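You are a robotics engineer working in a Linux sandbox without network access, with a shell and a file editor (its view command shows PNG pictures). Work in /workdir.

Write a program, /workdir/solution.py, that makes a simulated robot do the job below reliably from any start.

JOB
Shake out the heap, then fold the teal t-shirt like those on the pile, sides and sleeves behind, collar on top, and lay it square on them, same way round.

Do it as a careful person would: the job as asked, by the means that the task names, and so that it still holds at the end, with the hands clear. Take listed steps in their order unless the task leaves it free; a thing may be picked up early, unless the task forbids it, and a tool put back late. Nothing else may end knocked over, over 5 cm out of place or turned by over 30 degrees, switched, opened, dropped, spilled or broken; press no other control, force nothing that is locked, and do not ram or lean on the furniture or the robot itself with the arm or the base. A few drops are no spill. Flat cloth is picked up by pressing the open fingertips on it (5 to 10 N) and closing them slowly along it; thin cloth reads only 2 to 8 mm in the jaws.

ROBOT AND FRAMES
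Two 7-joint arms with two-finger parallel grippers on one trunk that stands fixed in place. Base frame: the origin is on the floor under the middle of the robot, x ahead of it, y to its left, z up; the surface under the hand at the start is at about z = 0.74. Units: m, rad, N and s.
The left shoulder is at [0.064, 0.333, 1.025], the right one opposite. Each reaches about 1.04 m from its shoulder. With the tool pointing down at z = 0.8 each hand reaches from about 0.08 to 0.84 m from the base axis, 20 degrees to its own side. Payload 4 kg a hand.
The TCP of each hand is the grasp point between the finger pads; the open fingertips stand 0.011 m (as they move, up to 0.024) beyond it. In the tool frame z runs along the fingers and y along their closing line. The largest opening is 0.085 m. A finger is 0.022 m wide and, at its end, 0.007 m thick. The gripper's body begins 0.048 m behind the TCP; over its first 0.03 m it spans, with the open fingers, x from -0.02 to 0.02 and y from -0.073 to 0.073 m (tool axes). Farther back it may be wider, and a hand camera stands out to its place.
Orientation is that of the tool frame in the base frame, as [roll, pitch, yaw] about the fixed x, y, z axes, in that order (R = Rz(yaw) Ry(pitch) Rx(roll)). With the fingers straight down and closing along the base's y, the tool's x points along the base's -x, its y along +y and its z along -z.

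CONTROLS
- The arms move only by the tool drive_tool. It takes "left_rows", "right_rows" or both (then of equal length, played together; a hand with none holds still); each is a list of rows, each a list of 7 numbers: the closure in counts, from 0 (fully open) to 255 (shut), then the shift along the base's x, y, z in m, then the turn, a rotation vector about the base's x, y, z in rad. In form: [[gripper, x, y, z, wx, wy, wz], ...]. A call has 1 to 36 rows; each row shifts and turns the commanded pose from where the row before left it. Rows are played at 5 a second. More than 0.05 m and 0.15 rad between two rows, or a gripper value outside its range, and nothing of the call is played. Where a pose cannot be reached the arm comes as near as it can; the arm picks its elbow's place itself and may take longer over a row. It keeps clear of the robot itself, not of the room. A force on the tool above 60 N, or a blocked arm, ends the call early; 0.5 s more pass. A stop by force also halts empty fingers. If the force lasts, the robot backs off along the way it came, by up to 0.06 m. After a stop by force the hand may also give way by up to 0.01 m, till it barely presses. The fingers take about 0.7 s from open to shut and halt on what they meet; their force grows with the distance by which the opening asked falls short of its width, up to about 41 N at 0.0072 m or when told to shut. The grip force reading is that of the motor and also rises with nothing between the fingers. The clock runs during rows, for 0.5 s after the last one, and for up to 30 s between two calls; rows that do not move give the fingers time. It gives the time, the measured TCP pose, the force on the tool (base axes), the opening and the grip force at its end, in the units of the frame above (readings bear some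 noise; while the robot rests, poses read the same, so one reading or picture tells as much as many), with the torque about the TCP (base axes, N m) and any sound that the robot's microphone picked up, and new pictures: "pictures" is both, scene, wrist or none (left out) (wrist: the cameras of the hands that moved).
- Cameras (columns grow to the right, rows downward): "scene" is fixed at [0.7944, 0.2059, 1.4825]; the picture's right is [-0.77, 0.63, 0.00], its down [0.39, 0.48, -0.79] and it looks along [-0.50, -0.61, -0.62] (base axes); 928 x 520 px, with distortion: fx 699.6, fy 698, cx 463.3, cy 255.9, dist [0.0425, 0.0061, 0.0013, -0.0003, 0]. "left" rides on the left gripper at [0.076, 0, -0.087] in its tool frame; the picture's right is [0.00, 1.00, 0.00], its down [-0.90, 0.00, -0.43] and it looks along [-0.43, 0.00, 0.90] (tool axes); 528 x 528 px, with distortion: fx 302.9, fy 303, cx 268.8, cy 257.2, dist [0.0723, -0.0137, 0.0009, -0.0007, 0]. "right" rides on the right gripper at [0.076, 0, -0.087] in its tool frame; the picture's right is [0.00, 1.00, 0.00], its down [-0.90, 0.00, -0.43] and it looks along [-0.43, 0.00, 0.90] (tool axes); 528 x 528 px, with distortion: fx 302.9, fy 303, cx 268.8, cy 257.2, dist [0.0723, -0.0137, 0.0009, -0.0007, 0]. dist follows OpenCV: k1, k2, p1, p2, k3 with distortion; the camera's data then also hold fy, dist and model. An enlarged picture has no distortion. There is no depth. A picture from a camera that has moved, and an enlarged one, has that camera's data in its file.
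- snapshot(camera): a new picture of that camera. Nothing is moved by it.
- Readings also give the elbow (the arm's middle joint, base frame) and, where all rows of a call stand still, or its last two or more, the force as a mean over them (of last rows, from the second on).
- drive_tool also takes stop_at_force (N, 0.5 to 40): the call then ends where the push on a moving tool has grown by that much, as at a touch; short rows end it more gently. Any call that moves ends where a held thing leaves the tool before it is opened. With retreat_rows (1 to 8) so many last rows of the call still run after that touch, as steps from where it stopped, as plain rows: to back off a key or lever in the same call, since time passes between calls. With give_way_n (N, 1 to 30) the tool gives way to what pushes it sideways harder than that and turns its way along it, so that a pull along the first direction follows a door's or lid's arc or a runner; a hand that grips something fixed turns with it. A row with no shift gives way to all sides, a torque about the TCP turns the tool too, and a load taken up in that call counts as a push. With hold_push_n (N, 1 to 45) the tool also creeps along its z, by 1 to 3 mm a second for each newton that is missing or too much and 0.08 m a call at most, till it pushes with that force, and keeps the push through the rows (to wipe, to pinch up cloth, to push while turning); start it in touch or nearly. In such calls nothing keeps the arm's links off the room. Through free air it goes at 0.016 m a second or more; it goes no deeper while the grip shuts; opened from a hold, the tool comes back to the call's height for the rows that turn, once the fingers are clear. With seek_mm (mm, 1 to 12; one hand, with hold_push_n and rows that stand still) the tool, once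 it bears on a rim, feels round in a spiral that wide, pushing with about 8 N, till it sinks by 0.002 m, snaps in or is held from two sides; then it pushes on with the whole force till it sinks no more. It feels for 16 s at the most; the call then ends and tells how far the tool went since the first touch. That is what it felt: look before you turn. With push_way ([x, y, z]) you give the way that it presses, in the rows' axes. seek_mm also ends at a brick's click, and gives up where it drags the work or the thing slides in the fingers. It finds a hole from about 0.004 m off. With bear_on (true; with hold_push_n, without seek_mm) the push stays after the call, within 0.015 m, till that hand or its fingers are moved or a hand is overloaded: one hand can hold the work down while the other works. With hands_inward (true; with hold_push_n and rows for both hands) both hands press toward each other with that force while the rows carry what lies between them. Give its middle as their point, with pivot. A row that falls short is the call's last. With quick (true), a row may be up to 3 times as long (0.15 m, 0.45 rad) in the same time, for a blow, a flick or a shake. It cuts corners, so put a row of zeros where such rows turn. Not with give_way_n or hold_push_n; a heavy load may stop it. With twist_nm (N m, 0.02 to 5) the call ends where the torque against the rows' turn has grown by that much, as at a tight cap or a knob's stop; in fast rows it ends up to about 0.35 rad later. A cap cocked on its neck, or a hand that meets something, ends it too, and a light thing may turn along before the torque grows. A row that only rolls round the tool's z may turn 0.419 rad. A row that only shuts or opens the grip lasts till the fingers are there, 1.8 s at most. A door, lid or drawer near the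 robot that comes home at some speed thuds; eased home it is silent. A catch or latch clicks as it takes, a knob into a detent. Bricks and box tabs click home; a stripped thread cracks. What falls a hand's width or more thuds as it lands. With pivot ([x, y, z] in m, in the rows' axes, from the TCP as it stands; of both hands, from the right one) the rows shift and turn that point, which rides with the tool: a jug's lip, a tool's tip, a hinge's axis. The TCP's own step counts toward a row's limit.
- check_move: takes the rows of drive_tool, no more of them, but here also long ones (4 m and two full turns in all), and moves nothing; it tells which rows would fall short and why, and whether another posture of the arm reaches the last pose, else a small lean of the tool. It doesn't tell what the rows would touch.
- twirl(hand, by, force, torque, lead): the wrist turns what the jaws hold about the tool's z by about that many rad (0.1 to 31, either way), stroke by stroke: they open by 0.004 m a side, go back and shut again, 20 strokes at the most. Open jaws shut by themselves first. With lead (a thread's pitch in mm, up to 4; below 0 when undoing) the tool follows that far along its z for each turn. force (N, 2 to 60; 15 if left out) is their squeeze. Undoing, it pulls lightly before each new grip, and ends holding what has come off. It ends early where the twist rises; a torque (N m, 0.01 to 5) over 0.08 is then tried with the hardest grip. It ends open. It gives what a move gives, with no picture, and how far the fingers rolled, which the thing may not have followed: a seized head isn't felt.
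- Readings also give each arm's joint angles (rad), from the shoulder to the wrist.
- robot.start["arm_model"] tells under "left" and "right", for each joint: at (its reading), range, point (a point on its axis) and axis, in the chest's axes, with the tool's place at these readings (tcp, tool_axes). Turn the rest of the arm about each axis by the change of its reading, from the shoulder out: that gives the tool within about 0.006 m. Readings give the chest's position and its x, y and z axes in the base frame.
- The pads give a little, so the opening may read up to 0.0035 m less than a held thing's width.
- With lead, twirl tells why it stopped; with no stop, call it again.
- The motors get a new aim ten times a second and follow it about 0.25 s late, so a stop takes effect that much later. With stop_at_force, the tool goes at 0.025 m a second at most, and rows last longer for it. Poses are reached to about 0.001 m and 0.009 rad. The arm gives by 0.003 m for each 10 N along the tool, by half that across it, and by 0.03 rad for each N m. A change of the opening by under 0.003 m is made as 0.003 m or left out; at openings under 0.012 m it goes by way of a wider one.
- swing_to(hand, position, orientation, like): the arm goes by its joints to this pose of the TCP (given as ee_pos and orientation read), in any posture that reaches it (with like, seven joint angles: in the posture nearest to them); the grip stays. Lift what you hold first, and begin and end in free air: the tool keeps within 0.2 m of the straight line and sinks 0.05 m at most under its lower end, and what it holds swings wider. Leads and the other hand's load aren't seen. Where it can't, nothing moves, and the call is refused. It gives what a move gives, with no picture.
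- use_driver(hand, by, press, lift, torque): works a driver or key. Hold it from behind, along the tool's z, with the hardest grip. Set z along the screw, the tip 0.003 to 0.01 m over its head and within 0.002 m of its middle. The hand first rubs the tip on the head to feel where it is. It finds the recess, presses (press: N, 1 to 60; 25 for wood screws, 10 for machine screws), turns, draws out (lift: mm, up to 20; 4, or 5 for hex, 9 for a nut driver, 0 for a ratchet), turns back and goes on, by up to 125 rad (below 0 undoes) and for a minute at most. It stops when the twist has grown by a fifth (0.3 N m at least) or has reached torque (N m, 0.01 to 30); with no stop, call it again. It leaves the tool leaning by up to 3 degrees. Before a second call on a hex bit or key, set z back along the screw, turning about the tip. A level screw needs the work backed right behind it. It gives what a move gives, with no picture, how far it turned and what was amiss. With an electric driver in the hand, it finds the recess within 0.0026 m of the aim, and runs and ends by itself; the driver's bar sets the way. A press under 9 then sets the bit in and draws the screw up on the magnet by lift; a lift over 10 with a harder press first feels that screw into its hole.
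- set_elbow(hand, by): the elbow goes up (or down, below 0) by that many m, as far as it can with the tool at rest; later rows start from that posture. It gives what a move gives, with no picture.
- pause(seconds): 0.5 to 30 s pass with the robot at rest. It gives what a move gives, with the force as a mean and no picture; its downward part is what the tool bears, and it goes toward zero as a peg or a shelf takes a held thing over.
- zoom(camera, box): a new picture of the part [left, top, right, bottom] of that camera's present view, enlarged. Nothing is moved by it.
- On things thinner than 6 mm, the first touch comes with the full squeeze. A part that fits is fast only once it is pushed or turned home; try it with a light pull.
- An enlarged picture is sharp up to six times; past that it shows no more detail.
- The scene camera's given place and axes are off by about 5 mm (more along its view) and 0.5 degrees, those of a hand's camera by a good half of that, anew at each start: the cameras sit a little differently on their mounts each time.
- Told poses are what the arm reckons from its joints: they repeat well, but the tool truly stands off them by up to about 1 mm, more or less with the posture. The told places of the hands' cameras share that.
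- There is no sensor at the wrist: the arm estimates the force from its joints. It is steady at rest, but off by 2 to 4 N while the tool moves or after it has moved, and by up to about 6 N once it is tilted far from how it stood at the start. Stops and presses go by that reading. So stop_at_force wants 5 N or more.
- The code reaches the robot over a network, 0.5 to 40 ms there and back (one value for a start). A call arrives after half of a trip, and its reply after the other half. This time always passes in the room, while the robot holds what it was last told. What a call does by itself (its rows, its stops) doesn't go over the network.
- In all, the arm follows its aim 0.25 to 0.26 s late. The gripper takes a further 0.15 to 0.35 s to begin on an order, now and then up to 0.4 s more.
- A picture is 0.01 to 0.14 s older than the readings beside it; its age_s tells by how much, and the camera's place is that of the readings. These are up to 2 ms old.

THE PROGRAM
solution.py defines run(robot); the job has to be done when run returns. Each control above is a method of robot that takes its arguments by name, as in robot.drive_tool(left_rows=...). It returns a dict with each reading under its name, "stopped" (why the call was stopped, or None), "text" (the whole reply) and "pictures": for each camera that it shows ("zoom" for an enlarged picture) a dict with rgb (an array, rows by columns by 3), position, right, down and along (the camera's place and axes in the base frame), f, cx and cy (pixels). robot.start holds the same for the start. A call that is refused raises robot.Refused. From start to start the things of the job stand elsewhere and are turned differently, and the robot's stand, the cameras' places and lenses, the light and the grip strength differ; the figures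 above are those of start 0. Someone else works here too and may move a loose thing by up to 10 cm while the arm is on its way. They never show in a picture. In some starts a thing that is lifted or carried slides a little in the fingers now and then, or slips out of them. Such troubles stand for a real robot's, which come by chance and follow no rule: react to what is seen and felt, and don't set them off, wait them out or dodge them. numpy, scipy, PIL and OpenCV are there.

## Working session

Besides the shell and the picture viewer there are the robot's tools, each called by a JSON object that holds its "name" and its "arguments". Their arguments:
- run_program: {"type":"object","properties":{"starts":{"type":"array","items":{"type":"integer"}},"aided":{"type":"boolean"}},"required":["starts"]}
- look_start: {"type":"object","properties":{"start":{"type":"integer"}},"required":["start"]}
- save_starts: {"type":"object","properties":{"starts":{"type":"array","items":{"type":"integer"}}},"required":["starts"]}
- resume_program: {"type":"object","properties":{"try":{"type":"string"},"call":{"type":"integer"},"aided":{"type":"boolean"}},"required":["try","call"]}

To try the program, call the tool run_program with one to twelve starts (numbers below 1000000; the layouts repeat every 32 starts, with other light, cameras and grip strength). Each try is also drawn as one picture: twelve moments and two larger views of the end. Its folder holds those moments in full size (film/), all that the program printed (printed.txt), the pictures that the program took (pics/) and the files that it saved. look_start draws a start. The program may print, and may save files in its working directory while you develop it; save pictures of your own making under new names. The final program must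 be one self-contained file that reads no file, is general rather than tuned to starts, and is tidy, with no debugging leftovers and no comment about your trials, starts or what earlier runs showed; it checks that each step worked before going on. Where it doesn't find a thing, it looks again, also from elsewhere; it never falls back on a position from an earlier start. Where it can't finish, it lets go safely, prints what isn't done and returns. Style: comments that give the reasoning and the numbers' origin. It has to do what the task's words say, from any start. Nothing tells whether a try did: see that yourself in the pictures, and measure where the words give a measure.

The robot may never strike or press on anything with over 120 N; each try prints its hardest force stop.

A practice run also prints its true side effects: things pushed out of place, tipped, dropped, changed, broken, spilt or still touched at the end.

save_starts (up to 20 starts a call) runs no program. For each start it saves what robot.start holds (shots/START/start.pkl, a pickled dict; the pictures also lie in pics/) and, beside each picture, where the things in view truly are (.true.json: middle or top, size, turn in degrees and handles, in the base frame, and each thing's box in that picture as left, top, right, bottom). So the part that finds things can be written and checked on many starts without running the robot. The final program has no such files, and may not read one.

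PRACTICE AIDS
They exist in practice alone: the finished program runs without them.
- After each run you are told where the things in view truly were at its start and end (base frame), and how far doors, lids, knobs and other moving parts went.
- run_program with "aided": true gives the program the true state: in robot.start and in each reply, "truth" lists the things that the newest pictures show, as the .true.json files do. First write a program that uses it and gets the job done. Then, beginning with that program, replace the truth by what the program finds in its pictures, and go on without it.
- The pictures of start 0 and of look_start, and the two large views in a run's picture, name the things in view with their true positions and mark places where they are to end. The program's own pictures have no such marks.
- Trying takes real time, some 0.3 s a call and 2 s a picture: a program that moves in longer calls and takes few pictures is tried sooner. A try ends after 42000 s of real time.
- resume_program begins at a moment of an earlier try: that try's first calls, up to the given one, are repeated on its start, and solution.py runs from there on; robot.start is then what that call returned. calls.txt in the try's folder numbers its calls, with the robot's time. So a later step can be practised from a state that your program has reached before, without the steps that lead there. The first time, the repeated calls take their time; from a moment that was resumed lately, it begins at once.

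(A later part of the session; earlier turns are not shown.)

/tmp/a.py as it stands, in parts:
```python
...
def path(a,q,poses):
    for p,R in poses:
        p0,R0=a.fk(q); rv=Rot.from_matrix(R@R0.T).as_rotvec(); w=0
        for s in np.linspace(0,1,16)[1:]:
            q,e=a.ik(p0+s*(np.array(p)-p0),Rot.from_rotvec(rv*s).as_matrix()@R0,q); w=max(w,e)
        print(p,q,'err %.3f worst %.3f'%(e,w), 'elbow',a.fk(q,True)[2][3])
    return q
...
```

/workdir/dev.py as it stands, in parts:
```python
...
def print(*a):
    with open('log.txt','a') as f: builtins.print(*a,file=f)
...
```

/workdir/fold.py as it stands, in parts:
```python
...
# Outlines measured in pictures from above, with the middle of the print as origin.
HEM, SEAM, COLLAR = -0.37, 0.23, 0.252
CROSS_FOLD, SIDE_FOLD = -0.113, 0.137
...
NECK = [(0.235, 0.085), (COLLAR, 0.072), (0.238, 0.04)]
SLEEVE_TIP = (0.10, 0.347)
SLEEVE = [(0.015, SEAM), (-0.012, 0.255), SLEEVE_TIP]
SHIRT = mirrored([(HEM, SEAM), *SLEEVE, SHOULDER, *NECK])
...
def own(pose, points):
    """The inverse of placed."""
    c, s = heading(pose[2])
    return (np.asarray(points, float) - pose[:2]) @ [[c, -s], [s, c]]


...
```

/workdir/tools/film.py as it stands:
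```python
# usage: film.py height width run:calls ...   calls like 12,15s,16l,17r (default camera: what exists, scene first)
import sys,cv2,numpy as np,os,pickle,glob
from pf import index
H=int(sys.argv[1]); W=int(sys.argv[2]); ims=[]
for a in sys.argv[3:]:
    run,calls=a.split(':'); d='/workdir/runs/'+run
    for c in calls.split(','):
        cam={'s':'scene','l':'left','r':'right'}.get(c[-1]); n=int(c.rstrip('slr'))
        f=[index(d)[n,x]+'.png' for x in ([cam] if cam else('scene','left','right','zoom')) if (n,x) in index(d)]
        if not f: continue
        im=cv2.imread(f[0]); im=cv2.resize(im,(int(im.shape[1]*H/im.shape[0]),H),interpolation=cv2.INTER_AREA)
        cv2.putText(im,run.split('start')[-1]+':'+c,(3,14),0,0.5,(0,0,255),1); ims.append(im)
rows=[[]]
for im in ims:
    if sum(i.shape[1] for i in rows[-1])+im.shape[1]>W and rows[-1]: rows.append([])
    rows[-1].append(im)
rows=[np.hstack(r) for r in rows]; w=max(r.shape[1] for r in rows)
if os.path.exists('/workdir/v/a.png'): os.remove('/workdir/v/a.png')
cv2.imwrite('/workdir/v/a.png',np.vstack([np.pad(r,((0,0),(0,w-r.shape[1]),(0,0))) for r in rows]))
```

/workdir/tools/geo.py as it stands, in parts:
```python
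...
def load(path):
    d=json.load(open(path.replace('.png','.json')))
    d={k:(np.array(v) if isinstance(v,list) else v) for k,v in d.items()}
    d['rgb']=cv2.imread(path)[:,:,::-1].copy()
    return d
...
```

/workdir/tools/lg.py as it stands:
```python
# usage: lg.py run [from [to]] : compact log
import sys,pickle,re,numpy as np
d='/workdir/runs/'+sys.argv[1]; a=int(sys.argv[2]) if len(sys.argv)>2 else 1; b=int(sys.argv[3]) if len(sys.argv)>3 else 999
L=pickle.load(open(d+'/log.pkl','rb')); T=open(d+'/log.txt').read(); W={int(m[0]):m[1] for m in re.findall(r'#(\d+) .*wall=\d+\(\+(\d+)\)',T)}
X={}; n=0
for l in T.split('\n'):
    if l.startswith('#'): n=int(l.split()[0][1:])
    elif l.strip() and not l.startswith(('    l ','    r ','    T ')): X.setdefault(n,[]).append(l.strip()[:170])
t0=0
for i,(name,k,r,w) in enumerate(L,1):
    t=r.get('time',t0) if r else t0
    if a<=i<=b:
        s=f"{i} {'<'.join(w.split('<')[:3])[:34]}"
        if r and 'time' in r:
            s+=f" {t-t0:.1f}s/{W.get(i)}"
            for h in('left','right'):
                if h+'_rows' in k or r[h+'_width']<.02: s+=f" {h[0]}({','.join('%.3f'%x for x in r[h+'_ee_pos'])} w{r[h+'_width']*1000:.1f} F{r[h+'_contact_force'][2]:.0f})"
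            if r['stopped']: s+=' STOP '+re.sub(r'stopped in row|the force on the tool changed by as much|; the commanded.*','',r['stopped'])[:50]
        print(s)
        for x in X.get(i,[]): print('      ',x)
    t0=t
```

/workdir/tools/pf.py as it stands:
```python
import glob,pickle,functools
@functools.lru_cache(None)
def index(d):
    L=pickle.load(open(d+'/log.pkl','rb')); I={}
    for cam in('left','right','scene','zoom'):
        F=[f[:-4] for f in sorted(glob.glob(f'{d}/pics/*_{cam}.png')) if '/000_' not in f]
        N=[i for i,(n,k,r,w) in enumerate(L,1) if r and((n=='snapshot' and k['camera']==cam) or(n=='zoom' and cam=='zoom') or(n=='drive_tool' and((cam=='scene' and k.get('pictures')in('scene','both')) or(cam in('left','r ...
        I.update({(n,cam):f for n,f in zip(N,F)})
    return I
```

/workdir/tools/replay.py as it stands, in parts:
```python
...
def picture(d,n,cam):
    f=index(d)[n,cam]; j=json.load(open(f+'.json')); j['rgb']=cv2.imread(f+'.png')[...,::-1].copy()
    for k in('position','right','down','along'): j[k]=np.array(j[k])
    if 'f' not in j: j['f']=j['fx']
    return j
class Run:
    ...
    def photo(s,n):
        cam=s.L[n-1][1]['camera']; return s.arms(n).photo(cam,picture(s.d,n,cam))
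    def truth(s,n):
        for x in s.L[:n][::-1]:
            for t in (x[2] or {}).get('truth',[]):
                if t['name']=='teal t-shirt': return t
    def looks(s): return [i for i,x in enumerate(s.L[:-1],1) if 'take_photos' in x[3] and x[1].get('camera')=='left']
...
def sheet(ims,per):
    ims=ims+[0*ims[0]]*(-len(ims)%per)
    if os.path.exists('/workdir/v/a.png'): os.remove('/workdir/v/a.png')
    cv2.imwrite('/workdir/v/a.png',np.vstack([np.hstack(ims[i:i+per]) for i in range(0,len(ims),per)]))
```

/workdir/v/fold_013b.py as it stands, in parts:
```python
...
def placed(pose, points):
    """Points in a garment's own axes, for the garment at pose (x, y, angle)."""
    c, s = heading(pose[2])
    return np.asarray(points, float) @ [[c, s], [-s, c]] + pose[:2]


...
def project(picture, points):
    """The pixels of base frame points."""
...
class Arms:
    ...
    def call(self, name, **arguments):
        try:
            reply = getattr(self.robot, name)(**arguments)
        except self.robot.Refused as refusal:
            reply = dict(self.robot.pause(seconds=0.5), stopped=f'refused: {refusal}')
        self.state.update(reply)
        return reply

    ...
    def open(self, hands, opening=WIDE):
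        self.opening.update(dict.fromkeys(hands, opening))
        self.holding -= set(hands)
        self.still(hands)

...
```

View /workdir/v/a.png

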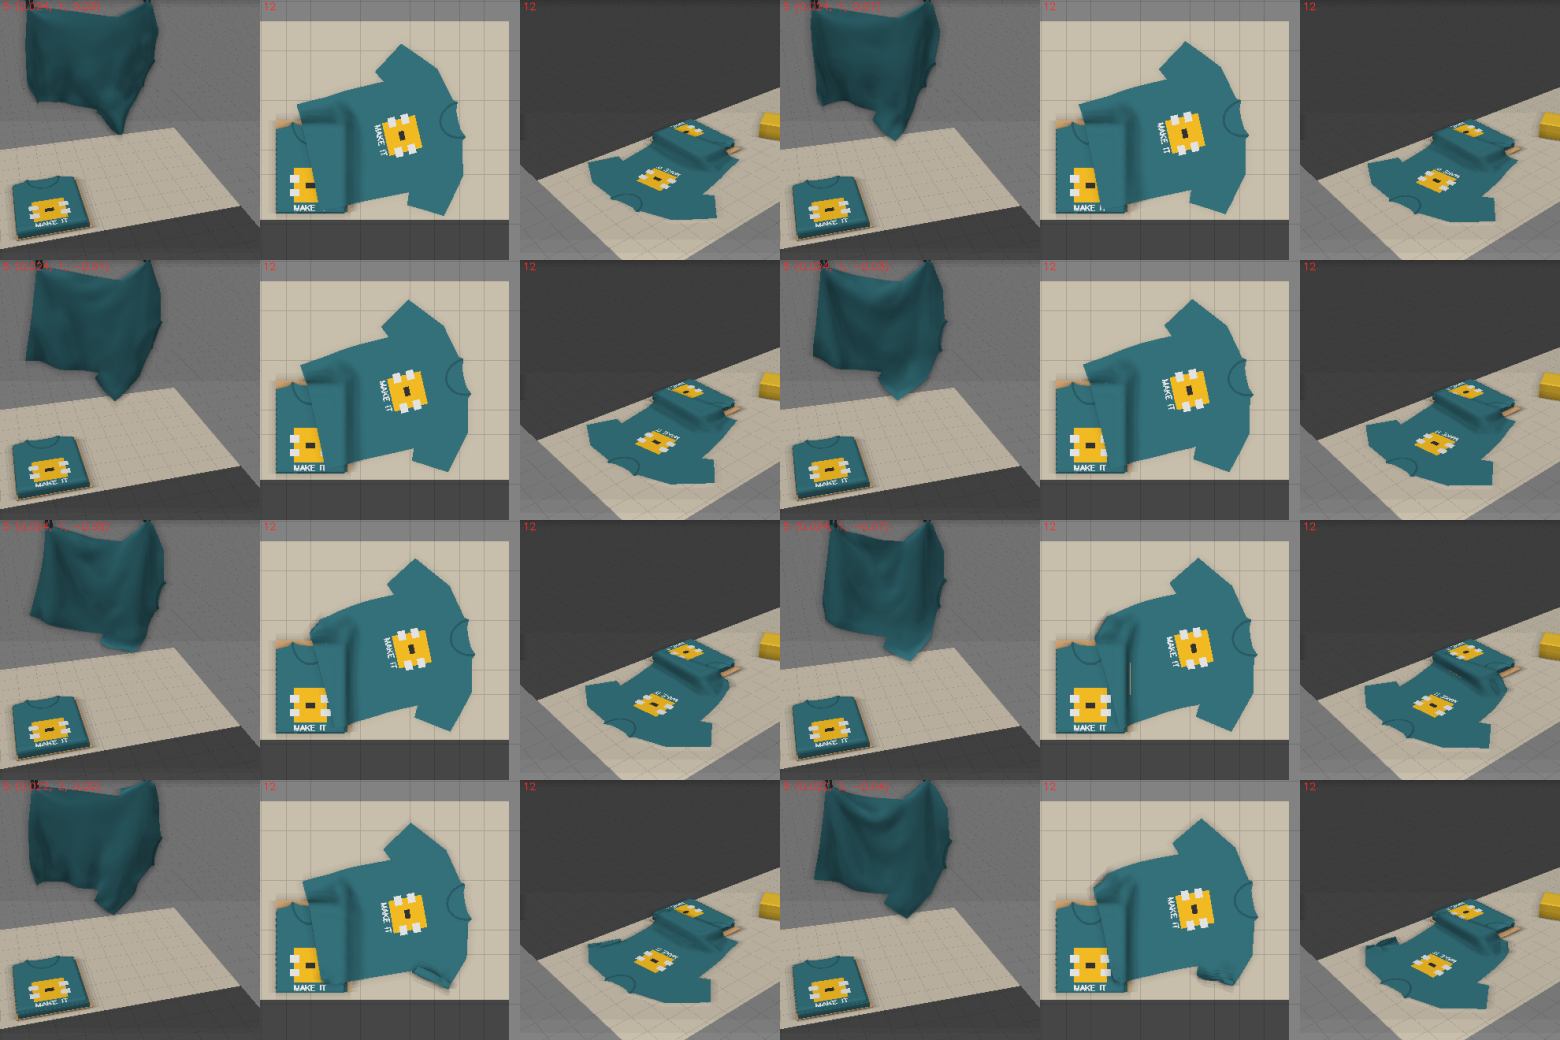

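```bash
cd /workdir/tools; python lg.py 013_start10 1 92 | cut -c1-170
```

```text
1 unpark<survey 2.5s/6 l(0.450,0.151,1.151 w85.1 F-0) r(0.451,-0.261,1.150 w85.1 F-0)
2 swing<unpark<survey 9.4s/17
3 swing<unpark<survey 9.1s/15
4 photo<take_photos<survey
5 photo<take_photos<survey
       shirt at [ 1.054 -0.826 30.   ], outline 0.00, body 0.00, print []
6 move<grasp<step 2.3s/5 l(0.494,0.380,1.171 w85.1 F0) r(0.686,-0.270,1.041 w85.1 F-1)
7 photo<grasp<step
8 move<grasp<step 1.8s/22 r(0.704,-0.269,0.841 w85.1 F-0)
9 shut<grasp<step 3.3s/228 r(0.705,-0.270,0.844 w9.9 F-1)
10 move<trail<shake_out 2.2s/151 l(0.494,0.380,1.171 w85.1 F-1) r(0.625,-0.112,1.169 w9.6 F-3)
11 move<trail<shake_out 2.0s/171 r(0.543,0.038,1.557 w9.1 F-0)
12 move<shake<trail 2.0s/206 r(0.543,0.037,1.556 w9.1 F1)
13 move<trail<shake_out 2.4s/247 l(0.494,0.380,1.171 w85.1 F-1) r(0.667,-0.077,1.251 w9.1 F-0)
14 move<trail<shake_out 3.1s/365 l(0.573,0.028,1.072 w85.1 F-2) r(0.862,-0.262,1.049 w8.8 F-1)
15 photo<take_extreme<trail
16 move<pinch<pinch 2.9s/173 l(0.659,-0.045,0.768 w50.4 F1) r(0.862,-0.261,1.048 w8.8 F1)
17 still<pinch<pinch 1.4s/92 l(0.661,-0.046,0.765 w51.5 F6) r(0.862,-0.261,1.048 w8.8 F1)
18 still<pinch<pinch 1.9s/148 l(0.663,-0.046,0.769 w14.7 F10) r(0.862,-0.261,1.048 w8.8 F1)
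19 shut<pinch<pinch 1.8s/138 l(0.663,-0.046,0.770 w8.0 F9) r(0.862,-0.261,1.048 w8.8 F1)
       tip 0.301 behind
20 still<open<shake_out 2.5s/169 l(0.663,-0.046,0.770 w8.0 F9) r(0.862,-0.262,1.050 w85.1 F0)
21 move<trail<shake_out 2.3s/210 l(0.602,0.007,1.162 w8.0 F-4) r(0.673,-0.291,1.170 w85.1 F1)
22 move<trail<shake_out 1.8s/175 l(0.543,0.060,1.557 w7.2 F-4)
23 move<shake<trail 2.0s/114 l(0.541,0.061,1.559 w4.8 F-2)
24 move<trail<shake_out 3.0s/182 l(0.621,0.021,1.407 w4.8 F-3) r(0.674,-0.289,1.171 w85.1 F0)
25 move<trail<shake_out 2.9s/239 l(0.861,0.146,1.205 w4.8 F-2) r(0.509,-0.056,1.071 w85.1 F0)
26 photo<take_extreme<trail
27 move<pinch<pinch 2.7s/190 l(0.861,0.146,1.204 w4.8 F-2) r(0.535,-0.011,0.768 w50.4 F1)
28 still<pinch<pinch 1.3s/126 l(0.860,0.146,1.205 w4.8 F-2) r(0.535,-0.011,0.763 w51.2 F9)
29 still<pinch<pinch 2.2s/236 l(0.860,0.146,1.205 w4.8 F-2) r(0.537,-0.010,0.767 w13.6 F10)
30 shut<pinch<pinch 6.1s/519 l(0.860,0.146,1.205 w4.8 F-2) r(0.537,-0.010,0.767 w6.4 F9)
       tip 0.372 behind
31 move<lay<shake_out 3.6s/159 l(0.803,0.345,1.332 w4.5 F-1) r(0.800,-0.296,1.327 w6.4 F-0)
32 move<shake<lay 1.7s/83 l(0.799,0.346,1.341 w4.5 F1) r(0.798,-0.295,1.345 w6.4 F5)
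33 move<carry<lay 1.2s/113 l(0.856,0.345,1.229 w4.5 F-1) r(0.856,-0.296,1.225 w6.4 F1)
34 move<carry<lay 2.3s/248 l(0.610,0.346,1.012 w4.5 F-1) r(0.610,-0.294,1.013 w6.1 F-1)
35 move<carry<lay 1.9s/266 l(0.367,0.345,0.827 w4.5 F1) r(0.368,-0.294,0.812 w6.1 F-1)
36 still<open<release 1.2s/160 l(0.368,0.345,0.827 w4.5 F1) r(0.368,-0.295,0.812 w35.2 F0)
37 move<release<take_sleeve 1.0s/102 l(0.368,0.345,0.827 w4.5 F-2) r(0.367,-0.294,0.912 w35.2 F-1)
38 move<take_sleeve<shake_out 2.0s/98 l(0.368,0.345,0.827 w4.5 F1) r(0.631,-0.043,1.170 w85.1 F-1)
39 photo<take_sleeve<shake_out
       sleeve fits [[0.57, 1.0], [0.0, -1.0]]
40 photo<take_extreme<take_sleeve
41 move<pinch<pinch 2.8s/94 l(0.368,0.345,0.827 w4.5 F1) r(0.745,0.018,0.771 w50.4 F1)
42 still<pinch<pinch 1.4s/59 l(0.368,0.345,0.827 w4.5 F1) r(0.746,0.018,0.765 w50.9 F6)
43 still<pinch<pinch 1.9s/107 l(0.368,0.345,0.827 w4.5 F1) r(0.749,0.018,0.769 w12.5 F9)
44 shut<pinch<pinch 6.2s/391 l(0.368,0.345,0.827 w4.5 F0) r(0.748,0.019,0.769 w5.1 F8)
45 move<lay<lay_flat 2.4s/133 l(0.581,0.300,1.199 w4.5 F-0) r(0.771,-0.117,1.156 w4.8 F-0)
46 move<lay<lay_flat 2.0s/79 l(0.798,0.250,1.514 w4.5 F-2) r(0.798,-0.261,1.515 w4.8 F1)
47 move<shake<lay 2.7s/128 l(0.796,0.252,1.518 w4.5 F-2) r(0.796,-0.262,1.517 w4.8 F1)
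48 move<carry<lay 2.5s/121 l(0.976,0.251,1.408 w4.5 F-2) r(0.978,-0.261,1.403 w4.8 F1)
49 move<carry<lay 2.7s/158 l(0.655,0.249,1.139 w4.5 F-0) r(0.656,-0.260,1.138 w4.8 F1)
50 move<carry<lay 2.8s/202 l(0.307,0.248,0.809 w4.5 F1) r(0.307,-0.260,0.809 w4.8 F-0)
51 still<open<release 2.2s/162 l(0.310,0.248,0.805 w35.2 F-0) r(0.307,-0.259,0.811 w34.7 F0)
52 move<release<lay_flat 1.0s/21 l(0.307,0.248,0.912 w35.2 F-0) r(0.307,-0.259,0.912 w34.7 F-1)
53 move<look 2.0s/8 l(0.499,0.301,1.061 w85.1 F-0) r(0.528,-0.140,1.061 w85.1 F0)
54 swing<look 2.1s/8
55 swing<look 2.4s/9
56 photo<take_photos<look
57 photo<take_photos<look
       halved at [  0.547  -0.087 -73.675], outline 0.32, hem 1.00, print [[ 0.545 -0.094]]
       shirt at [  0.546  -0.086 -75.099], outline 0.37, body 0.98, print [[ 0.545 -0.094]]
       face up True, near sleeve 0.86, near True, far True
58 swing<fold_across<step 4.0s/14
59 move<pinch<pinch 2.8s/38 l(0.707,0.066,0.768 w50.4 F-1) r(0.305,-0.041,0.769 w49.9 F0)
60 still<pinch<pinch 1.4s/79 l(0.708,0.066,0.763 w51.2 F10) r(0.306,-0.040,0.763 w50.9 F10)
61 still<pinch<pinch 2.9s/205 l(0.709,0.064,0.767 w13.1 F9) r(0.306,-0.039,0.767 w12.8 F10)
62 shut<pinch<pinch 6.2s/466 l(0.709,0.064,0.767 w4.8 F8) r(0.306,-0.039,0.767 w3.5 F7)
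63 move<carry<fold_across 2.4s/159 l(0.842,0.098,1.134 w4.5 F-0) r(0.475,-0.073,1.145 w3.5 F-2)
64 move<carry<fold_across 3.2s/144 l(0.867,0.101,1.181 w4.0 F-0) r(0.731,-0.295,1.186 w3.5 F0)
65 move<carry<fold_across 1.7s/73 l(0.867,0.102,1.121 w4.0 F-2) r(0.733,-0.295,1.126 w3.5 F-0)
66 move<carry<fold_across 2.6s/115 l(0.680,0.178,0.956 w4.0 F-2) r(0.538,-0.214,0.955 w3.5 F-0)
67 move<carry<fold_across 2.7s/147 l(0.479,0.257,0.825 w4.5 F0) r(0.338,-0.134,0.783 w3.5 F-0)
68 still<open<release 2.1s/118 l(0.479,0.257,0.825 w35.2 F0) r(0.337,-0.134,0.782 w35.5 F-1)
69 move<release<fold_across 1.2s/51 l(0.480,0.257,0.927 w35.5 F0) r(0.338,-0.134,0.882 w35.5 F1)
70 move<look 1.5s/5 l(0.498,0.301,1.075 w85.1 F0) r(0.527,-0.141,1.032 w85.1 F1)
71 swing<look 2.1s/5
72 swing<look 2.7s/7
73 photo<take_photos<look
74 photo<take_photos<look
       halved at [  0.504   0.047 -22.099], outline 0.67, hem 0.00, print [[0.502 0.036]]
75 move<pinch<pinch 3.4s/72 l(0.368,-0.046,0.766 w70.1 F-0) r(0.552,-0.120,0.766 w70.4 F0)
76 still<pinch<pinch 1.3s/125 l(0.368,-0.047,0.760 w72.0 F9) r(0.552,-0.120,0.760 w71.5 F9)
77 still<pinch<pinch 3.3s/273 l(0.369,-0.048,0.769 w13.1 F9) r(0.554,-0.118,0.768 w15.2 F8)
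78 shut<pinch<pinch 2.1s/204 l(0.369,-0.048,0.769 w7.2 F7) r(0.553,-0.119,0.769 w7.7 F8)
79 move<follow<fold_onto_pile 2.6s/180 l(0.452,0.081,1.129 w6.7 F-2) r(0.635,0.004,1.128 w7.2 F0)
80 move<follow<fold_onto_pile 2.9s/167 l(0.383,0.237,1.300 w6.7 F-4) r(0.576,0.220,1.293 w7.2 F0)
81 fold_onto_pile<step 1.1s/55 l(0.383,0.237,1.300 w6.7 F-4) r(0.575,0.221,1.292 w7.2 F0)
82 move<follow<fold_onto_pile 2.7s/173 l(0.384,0.485,1.047 w6.7 F-1) r(0.577,0.469,1.039 w7.2 F2)
83 move<follow<fold_onto_pile 2.3s/213 l(0.387,0.197,0.832 w6.7 F0) r(0.583,0.194,0.830 w7.2 F1)
84 still<open<release 2.0s/141 l(0.387,0.199,0.832 w34.7 F-1) r(0.582,0.194,0.829 w35.2 F0)
85 move<release<fold_onto_pile 1.1s/67 l(0.386,0.198,0.932 w34.7 F-2) r(0.582,0.192,0.931 w35.2 F1)
86 move<look 2.3s/31 l(0.498,0.299,1.082 w85.1 F-1) r(0.528,-0.139,1.082 w85.1 F0)
87 swing<look 2.1s/5
88 swing<look 3.0s/11
89 photo<take_photos<look
90 photo<take_photos<look
91 
92 move 1.6s/6 l(0.502,0.298,1.102 w85.1 F0) r(0.538,-0.122,1.003 w85.1 F1)
```

```bash
cd /workdir/tools; python - <<'E'
import pickle
L=pickle.load(open('/workdir/runs/013_start10/log.pkl','rb'))
for n in (57,74,90,93):
    r=L[n-1][2]
    print(n)
    for t in r.get('truth',[]):
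        if 'shirt' in t['name'] or 'board' in t['name']: print('  ',{k:v for k,v in t.items() if k not in('box',)})
E
python film.py 400 1600 013_start10:89,91,93,95,97,99,82,83,84,85; ls /workdir/runs/013_start10 /workdir/runs/013_start10/film; cat /workdir/runs/013_start10/printed.txt | tail
```

```text
57
   {'name': 'teal t-shirt', 'centre': [0.525, -0.033, 0.75], 'corners': [[0.275, 0.27, 0.731], [0.292, -0.294, 0.748], [0.908, -0.091, 0.749], [0.645, 0.342, 0.794]], 'top_z': 0.8, 'own_corners': [[0.632, 0.339, 0.79], [0.296, 0.252, 0.696], [0.314, -0.277, 0.765], [0.908, -0.091, 0.749]], 'lies_open': 0.88, 'neck': [0.606, -0.32, 0.742]}
74
   {'name': 'teal t-shirt', 'centre': [0.545, 0.011, 0.758], 'corners': [[0.315, -0.143, 0.762], [0.582, -0.258, 0.752], [0.741, 0.245, 0.798], [0.49, 0.278, 0.799]], 'top_z': 0.812, 'own_corners': [[0.734, 0.163, 0.746], [0.582, -0.258, 0.752], [0.474, -0.302, 0.742], [0.721, 0.204, 0.789]], 'lies_open': 0.49, 'neck': [0.722, -0.038, 0.742]}
90
   {'name': 'teal t-shirt', 'centre': [0.53, 0.3, 0.798], 'corners': [[0.364, 0.414, 0.804], [0.37, 0.178, 0.813], [0.715, 0.211, 0.787], [0.703, 0.435, 0.8]], 'top_z': 0.837, 'own_corners': [[0.669, 0.35, 0.797], [0.645, 0.271, 0.787], [0.593, 0.373, 0.794], [0.588, 0.278, 0.786]], 'lies_open': 0.27, 'neck': [0.705, 0.293, 0.787]}
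93
   {'name': 'teal t-shirt', 'centre': [0.53, 0.3, 0.798], 'corners': [[0.364, 0.414, 0.804], [0.37, 0.178, 0.813], [0.715, 0.211, 0.787], [0.703, 0.435, 0.8]], 'top_z': 0.837, 'own_corners': [[0.669, 0.35, 0.797], [0.645, 0.271, 0.787], [0.593, 0.373, 0.794], [0.588, 0.278, 0.786]], 'lies_open': 0.27, 'neck': [0.705, 0.293, 0.787]}
   {'name': 'folded teal t-shirt', 'centre': [0.544, 0.301, 0.775], 'size': [0.286, 0.372, 0.02], 'yaw': -92.0, 'tilt': 0, 'foot_top_z': [0.766, 0.785]}
   {'name': 'folded teal t-shirt', 'centre': [0.561, 0.291, 0.755], 'size': [0.286, 0.372, 0.02], 'yaw': -94.0, 'tilt': 0, 'foot_top_z': [0.742, 0.768]}
   {'name': 'stock board', 'centre': [0.552, 0.297, 0.743], 'size': [0.3, 0.37, 0.006], 'yaw': -93.0, 'tilt': 0, 'foot_top_z': [0.74, 0.746]}
/workdir/runs/013_start10:
calls.txt
film
film.png
fold_used.txt
log.pkl
log.txt
pics
printed.txt
solution.py

/workdir/runs/013_start10/film:
00_0s.png
01_33s.png
02_60s.png
03_81s.png
04_109s.png
05_134s.png
06_152s.png
07_160s.png
08_179s.png
09_190s.png
10_205s.png
11_207s.png
```

View /workdir/v/a.png

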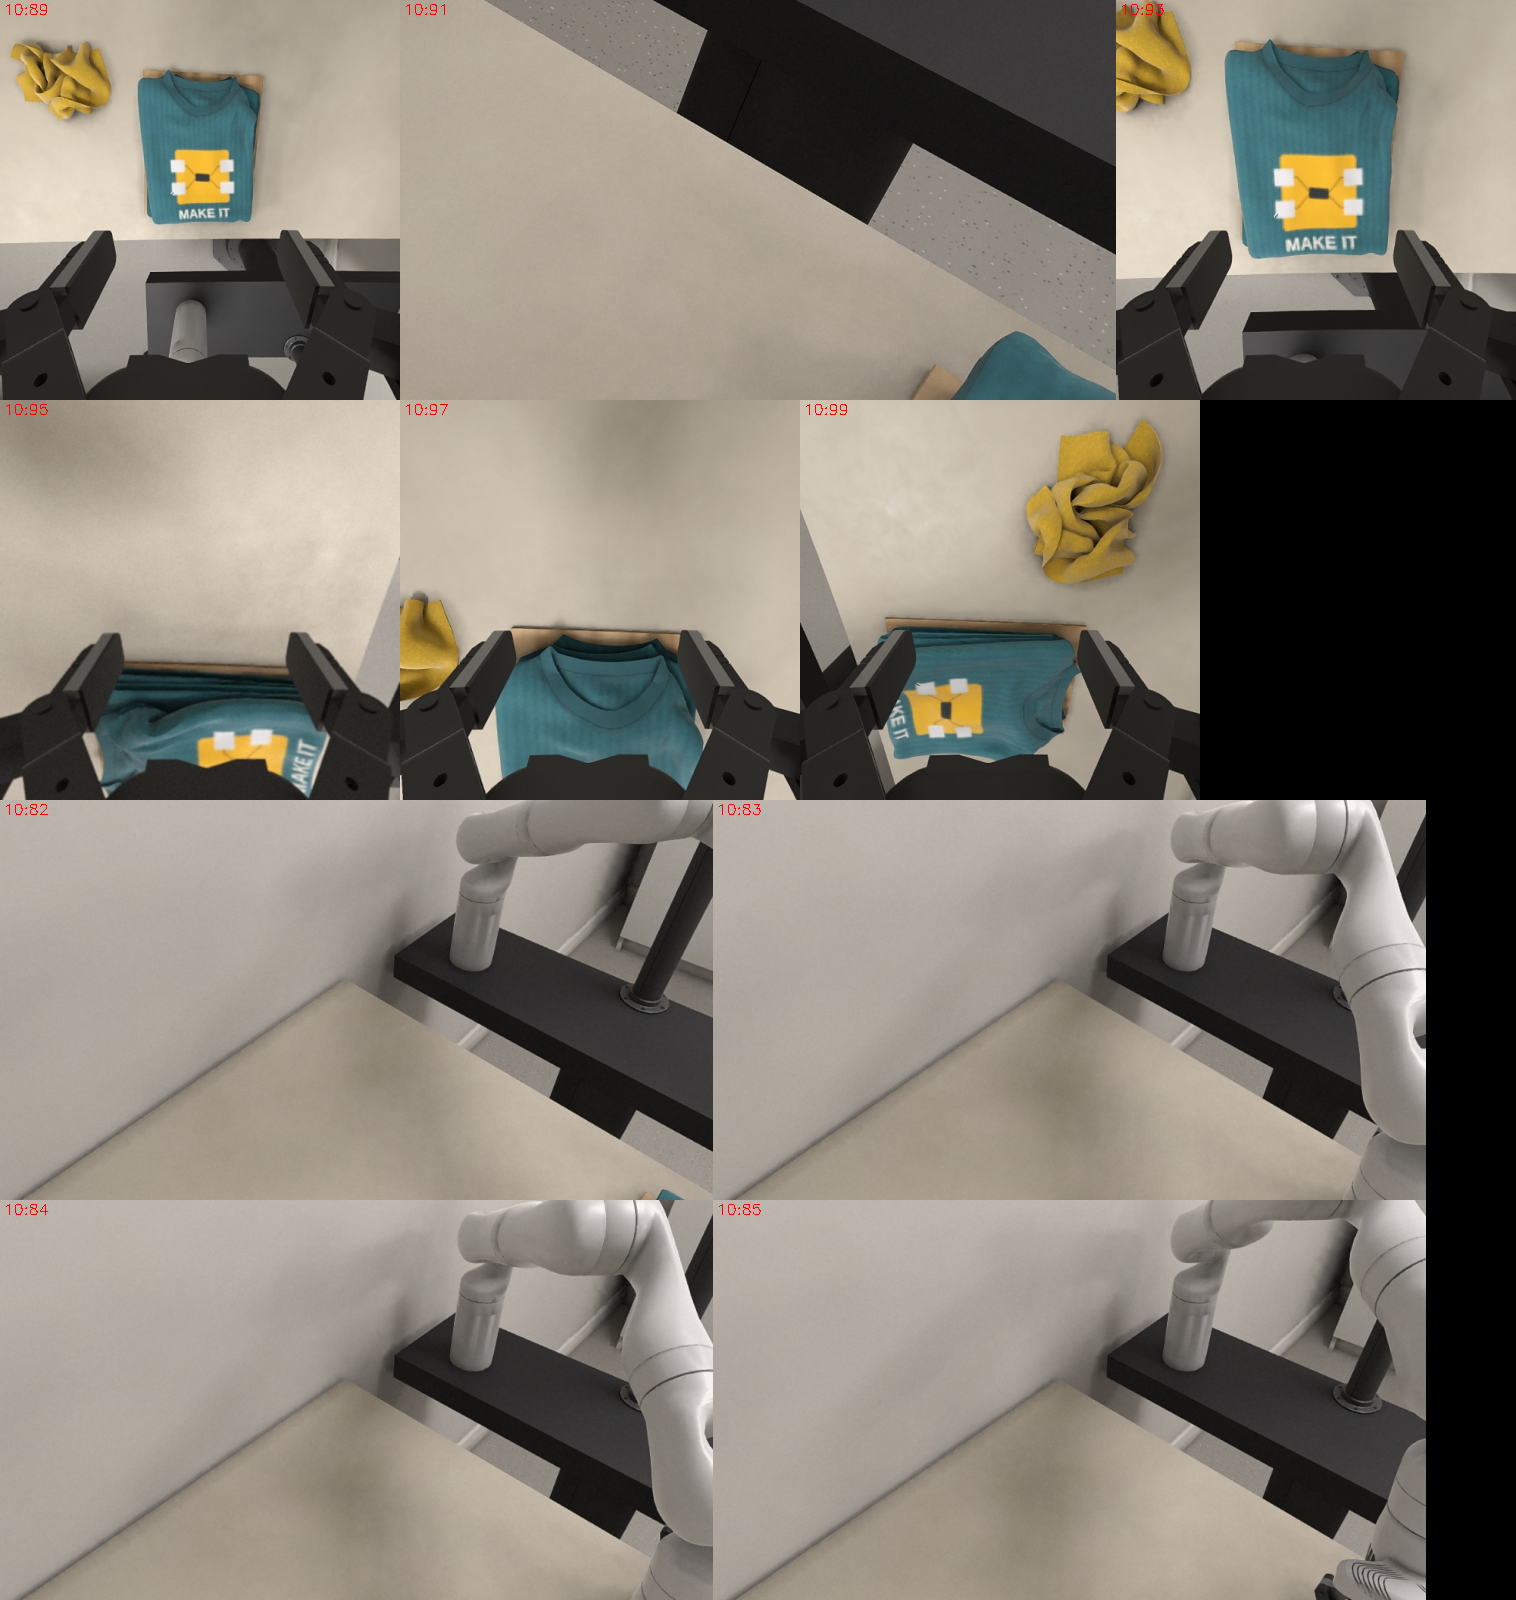

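```bash
cd /workdir/tools; python - <<'E'
from replay import *
R=Run('013_start10')
ims=[]
for n,box in((93,(120,30,400,350)),(95,(60,330,470,528)),(97,(100,280,430,500)),(99,(80,270,400,500))):
    im=R.photo(n).picture['rgb'][box[1]:box[3],box[0]:box[2],::-1]; k=min(780/im.shape[1],620/im.shape[0])
    im=cv2.resize(im,None,fx=k,fy=k,interpolation=cv2.INTER_CUBIC); im=np.clip(im*1.35,0,255).astype(np.uint8)
    ims.append(np.pad(im,((0,625-im.shape[0]),(0,785-im.shape[1]),(0,0))))
sheet(ims,2)
E
```

```text
(no output)
```

View /workdir/v/a.png

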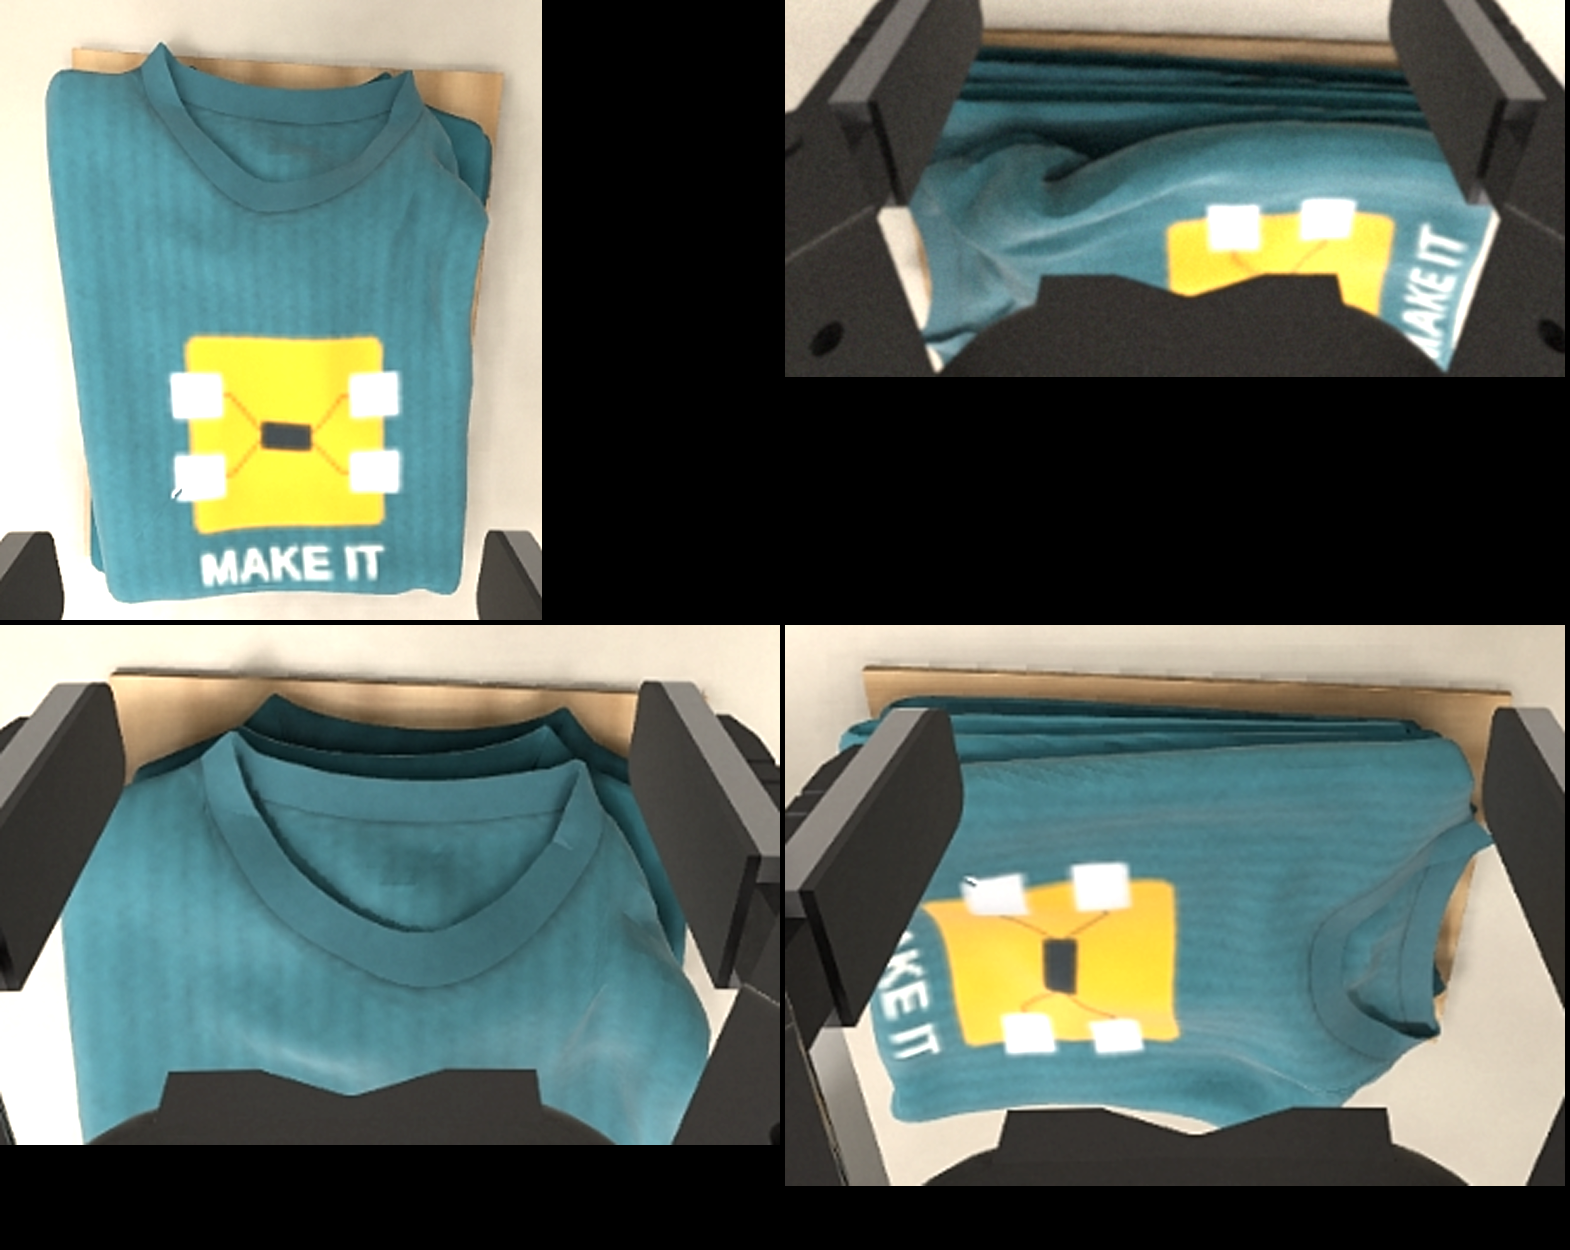

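View /workdir/runs/013_start10/film.png

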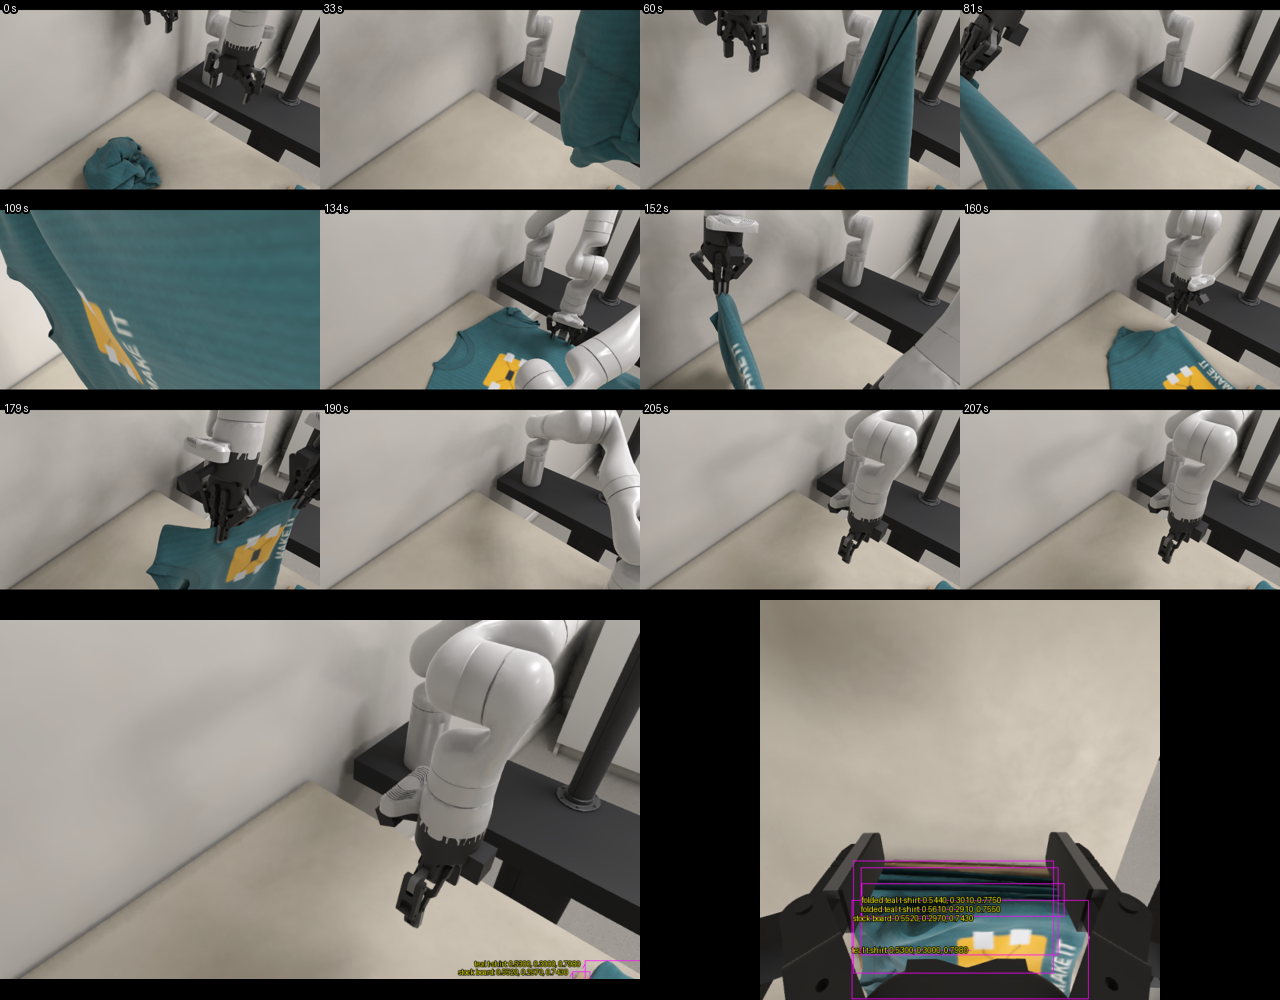

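```bash
cd /workdir/tools; cat > final.py <<'E'
# usage: final.py per px_per_m z run:call[,call] ... : view in the pile's axes (truth), red = pile's true box, green = +-2.5 cm
from replay import *
per,k,z=int(sys.argv[1]),float(sys.argv[2]),float(sys.argv[3]); ims=[]
for a in sys.argv[4:]:
    name,calls=a.split(':'); R=Run(name)
    P0=[t for x in R.L if x[2] for t in x[2].get('truth',[]) if t['name'].startswith('folded') and t['centre'][2]>.77][-1]
    pose=np.array([*P0['centre'][:2],P0['yaw']+90])
    for n in map(int,calls.split(',')):
        g=np.stack(np.meshgrid(np.arange(.25,-.25,-1/k),np.arange(.21,-.21,-1/k),indexing='ij'),-1); W=np.dstack([fold.placed(pose,g),np.full(g.shape[:2],z)])
        ph=R.photo(n); u,v=fold.project(ph.picture,W); im=cv2.remap(np.clip(ph.rgb*1.3,0,255).astype(np.uint8)[...,::-1].copy(),u,v,cv2.INTER_CUBIC)
        P=lambda q:(int(round((.21-q[1])*k)),int(round((.25-q[0])*k)))
        for m,c in((0,(0,0,255)),(.025,(0,200,0)),(-.025,(0,200,0))): cv2.rectangle(im,P((.186+m,.143+m)),P((-.186-m,-.143-m)),c,1)
        T=R.truth(n)
        if T and 'own_corners' in T:
            for q,c in zip(fold.own(pose,np.array(T['own_corners']+[T['neck']])[:,:2]),[(0,0,255)]*2+[(255,0,0)]*2+[(255,255,255)]): cv2.circle(im,P(q),3,c,-1)
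            for q in fold.own(pose,np.array(T['corners'])[:,:2]): cv2.circle(im,P(q),3,(255,0,255),-1)
        cv2.putText(im,f"{R.n}:{n} top {T and T.get('top_z')} eye {fold.own(pose,ph.eye[:2]).round(2)}",(3,14),0,.45,(0,0,255),1); ims.append(im)
sheet(ims,per)
E
python final.py 3 1250 0.795 013_start10:4,89,93
```

```text
(no output)
```

View /workdir/v/a.png

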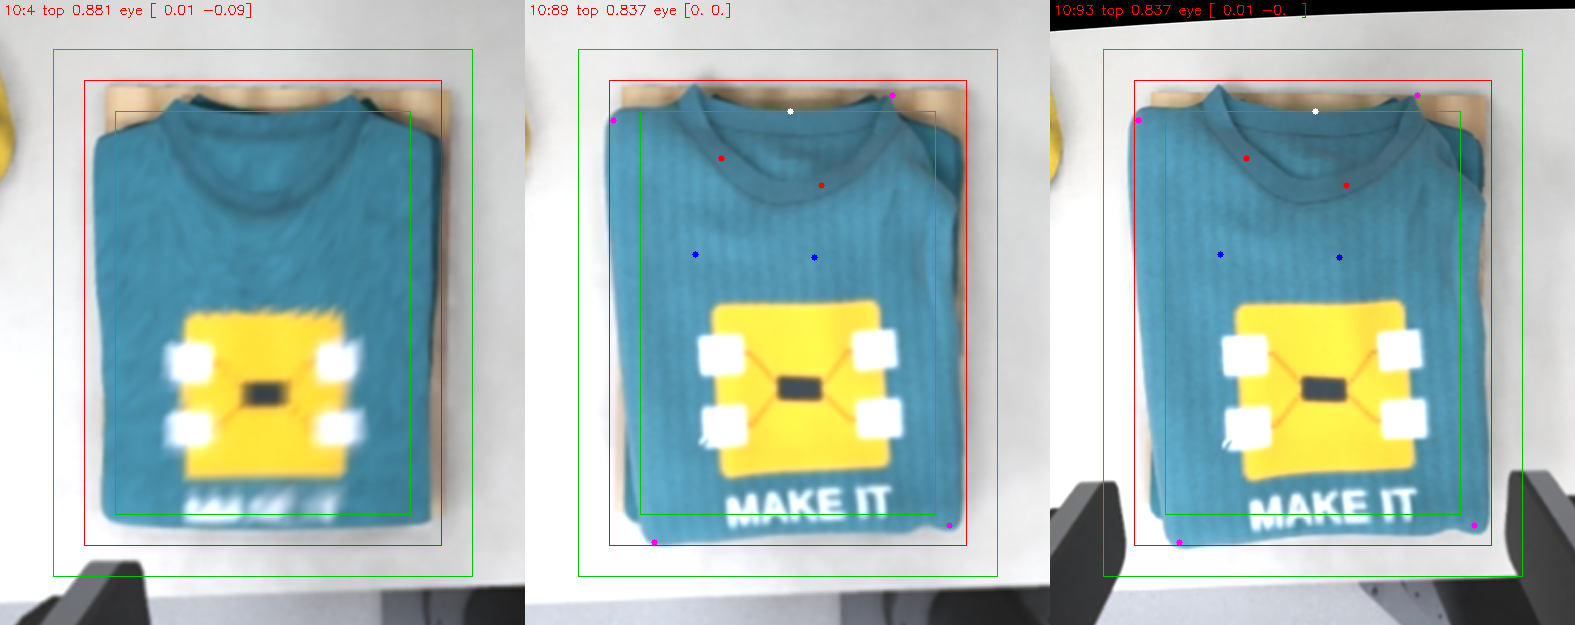

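```bash
cd /workdir/tools; python - <<'E'
import glob,pickle,numpy as np,os
for d in sorted(glob.glob('/workdir/runs/01[13]_*')):
    if not os.path.exists(d+'/log.pkl'): continue
    L=pickle.load(open(d+'/log.pkl','rb')); out=[]
    last={}
    for i,x in enumerate(L,1):
        r=x[2]
        if not r: continue
        if r.get('stopped') and 'left the tool' in r['stopped']: out.append(f"#{i} {x[3][:22]} left")
        for t in r.get('truth',[]):
            key=t['name']+(str(t['centre'][2]>.765) if 'folded' in t['name'] else '')
            if t['name']=='teal t-shirt' and i>8: continue
            if key in last and np.linalg.norm(np.array(t['centre'])-last[key])>.004: out.append(f"#{i} {key} moved {np.round(np.array(t['centre'])-last[key],3)}")
            last[key]=np.array(t['centre'])
    print(d[-11:],len(L),out)
E
```

```text
/011_start0 8 ['#8 teal t-shirt moved [ 0.     0.    -0.004]']
/011_start1 86 []
011_start10 87 []
011_start16 97 ['#75 folded teal t-shirtTrue moved [-0.008  0.003  0.   ]']
011_start19 43 []
/011_start2 80 []
011_start23 43 ['#8 teal t-shirt moved [ 0.     0.001 -0.004]']
011_start27 81 []
011_start29 47 []
011_start31 83 []
/011_start5 56 []
/011_start9 104 []
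/013_start0 89 []
/013_start1 88 []
013_start10 99 []
013_start11 94 []
013_start16 93 []
013_start18 78 []
013_start19 103 []
/013_start2 87 []
013_start20 95 []
013_start27 96 []
013_start29 90 []
013_start31 99 []
```

```bash
cd /workdir; python - <<'E'
s=open('fold.py').read()
def rep(a,b):
    global s
    assert s.count(a)==1,a; s=s.replace(a,b)
rep("HEM, SEAM, COLLAR = -0.37, 0.23, 0.252","HEM, SEAM, COLLAR = -0.405, 0.23, 0.252")
rep("SLEEVE_TIP = (0.10, 0.347)\nSLEEVE = [(0.015, SEAM), (-0.012, 0.255), SLEEVE_TIP]","SLEEVE_TIP = (0.085, 0.36)\nSLEEVE = [(-0.03, SEAM), (-0.048, 0.278), SLEEVE_TIP]")
open('fold.py','w').write(s)
E
cd tools; grep -h -A1 "sleeve fits" /workdir/runs/013_*/log.txt | grep fits; for r in 10 11 16 18 19 29; do python - $r <<'E'
import sys
from replay import *
R=Run('013_start'+sys.argv[1]); print(R.n,'looks',R.looks(),'sleeve',[i for i,x in enumerate(R.L,1) if x[0]=='snapshot' and x[3].startswith('photo<take_sleeve')])
E
done; python tops.py looks 0.75 4 013_start11 013_start16 013_start0 013_start1 013_start2 013_start20 013_start27 013_start31
```

```text
sleeve fits [[0.57, 1.0], [0.0, -1.0]]
sleeve fits [[0.63, 1.0], [0.27, -1.0]]
sleeve fits [[0.53, 1.0], [0.0, -1.0]]
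sleeve fits [[0.41, 1.0], [0.0, -1.0]]
sleeve fits [[0.0, 1.0], [0.0, -1.0]]
sleeve fits [[0.63, 1.0], [0.25, -1.0]]
10 looks [4, 56, 73, 89] sleeve [39]
11 looks [4, 89] sleeve [72]
16 looks [4, 80] sleeve [62]
18 looks [4, 56, 73] sleeve [39]
19 looks [4, 89, 98] sleeve [61]
29 looks [4, 69, 86] sleeve [51]
```

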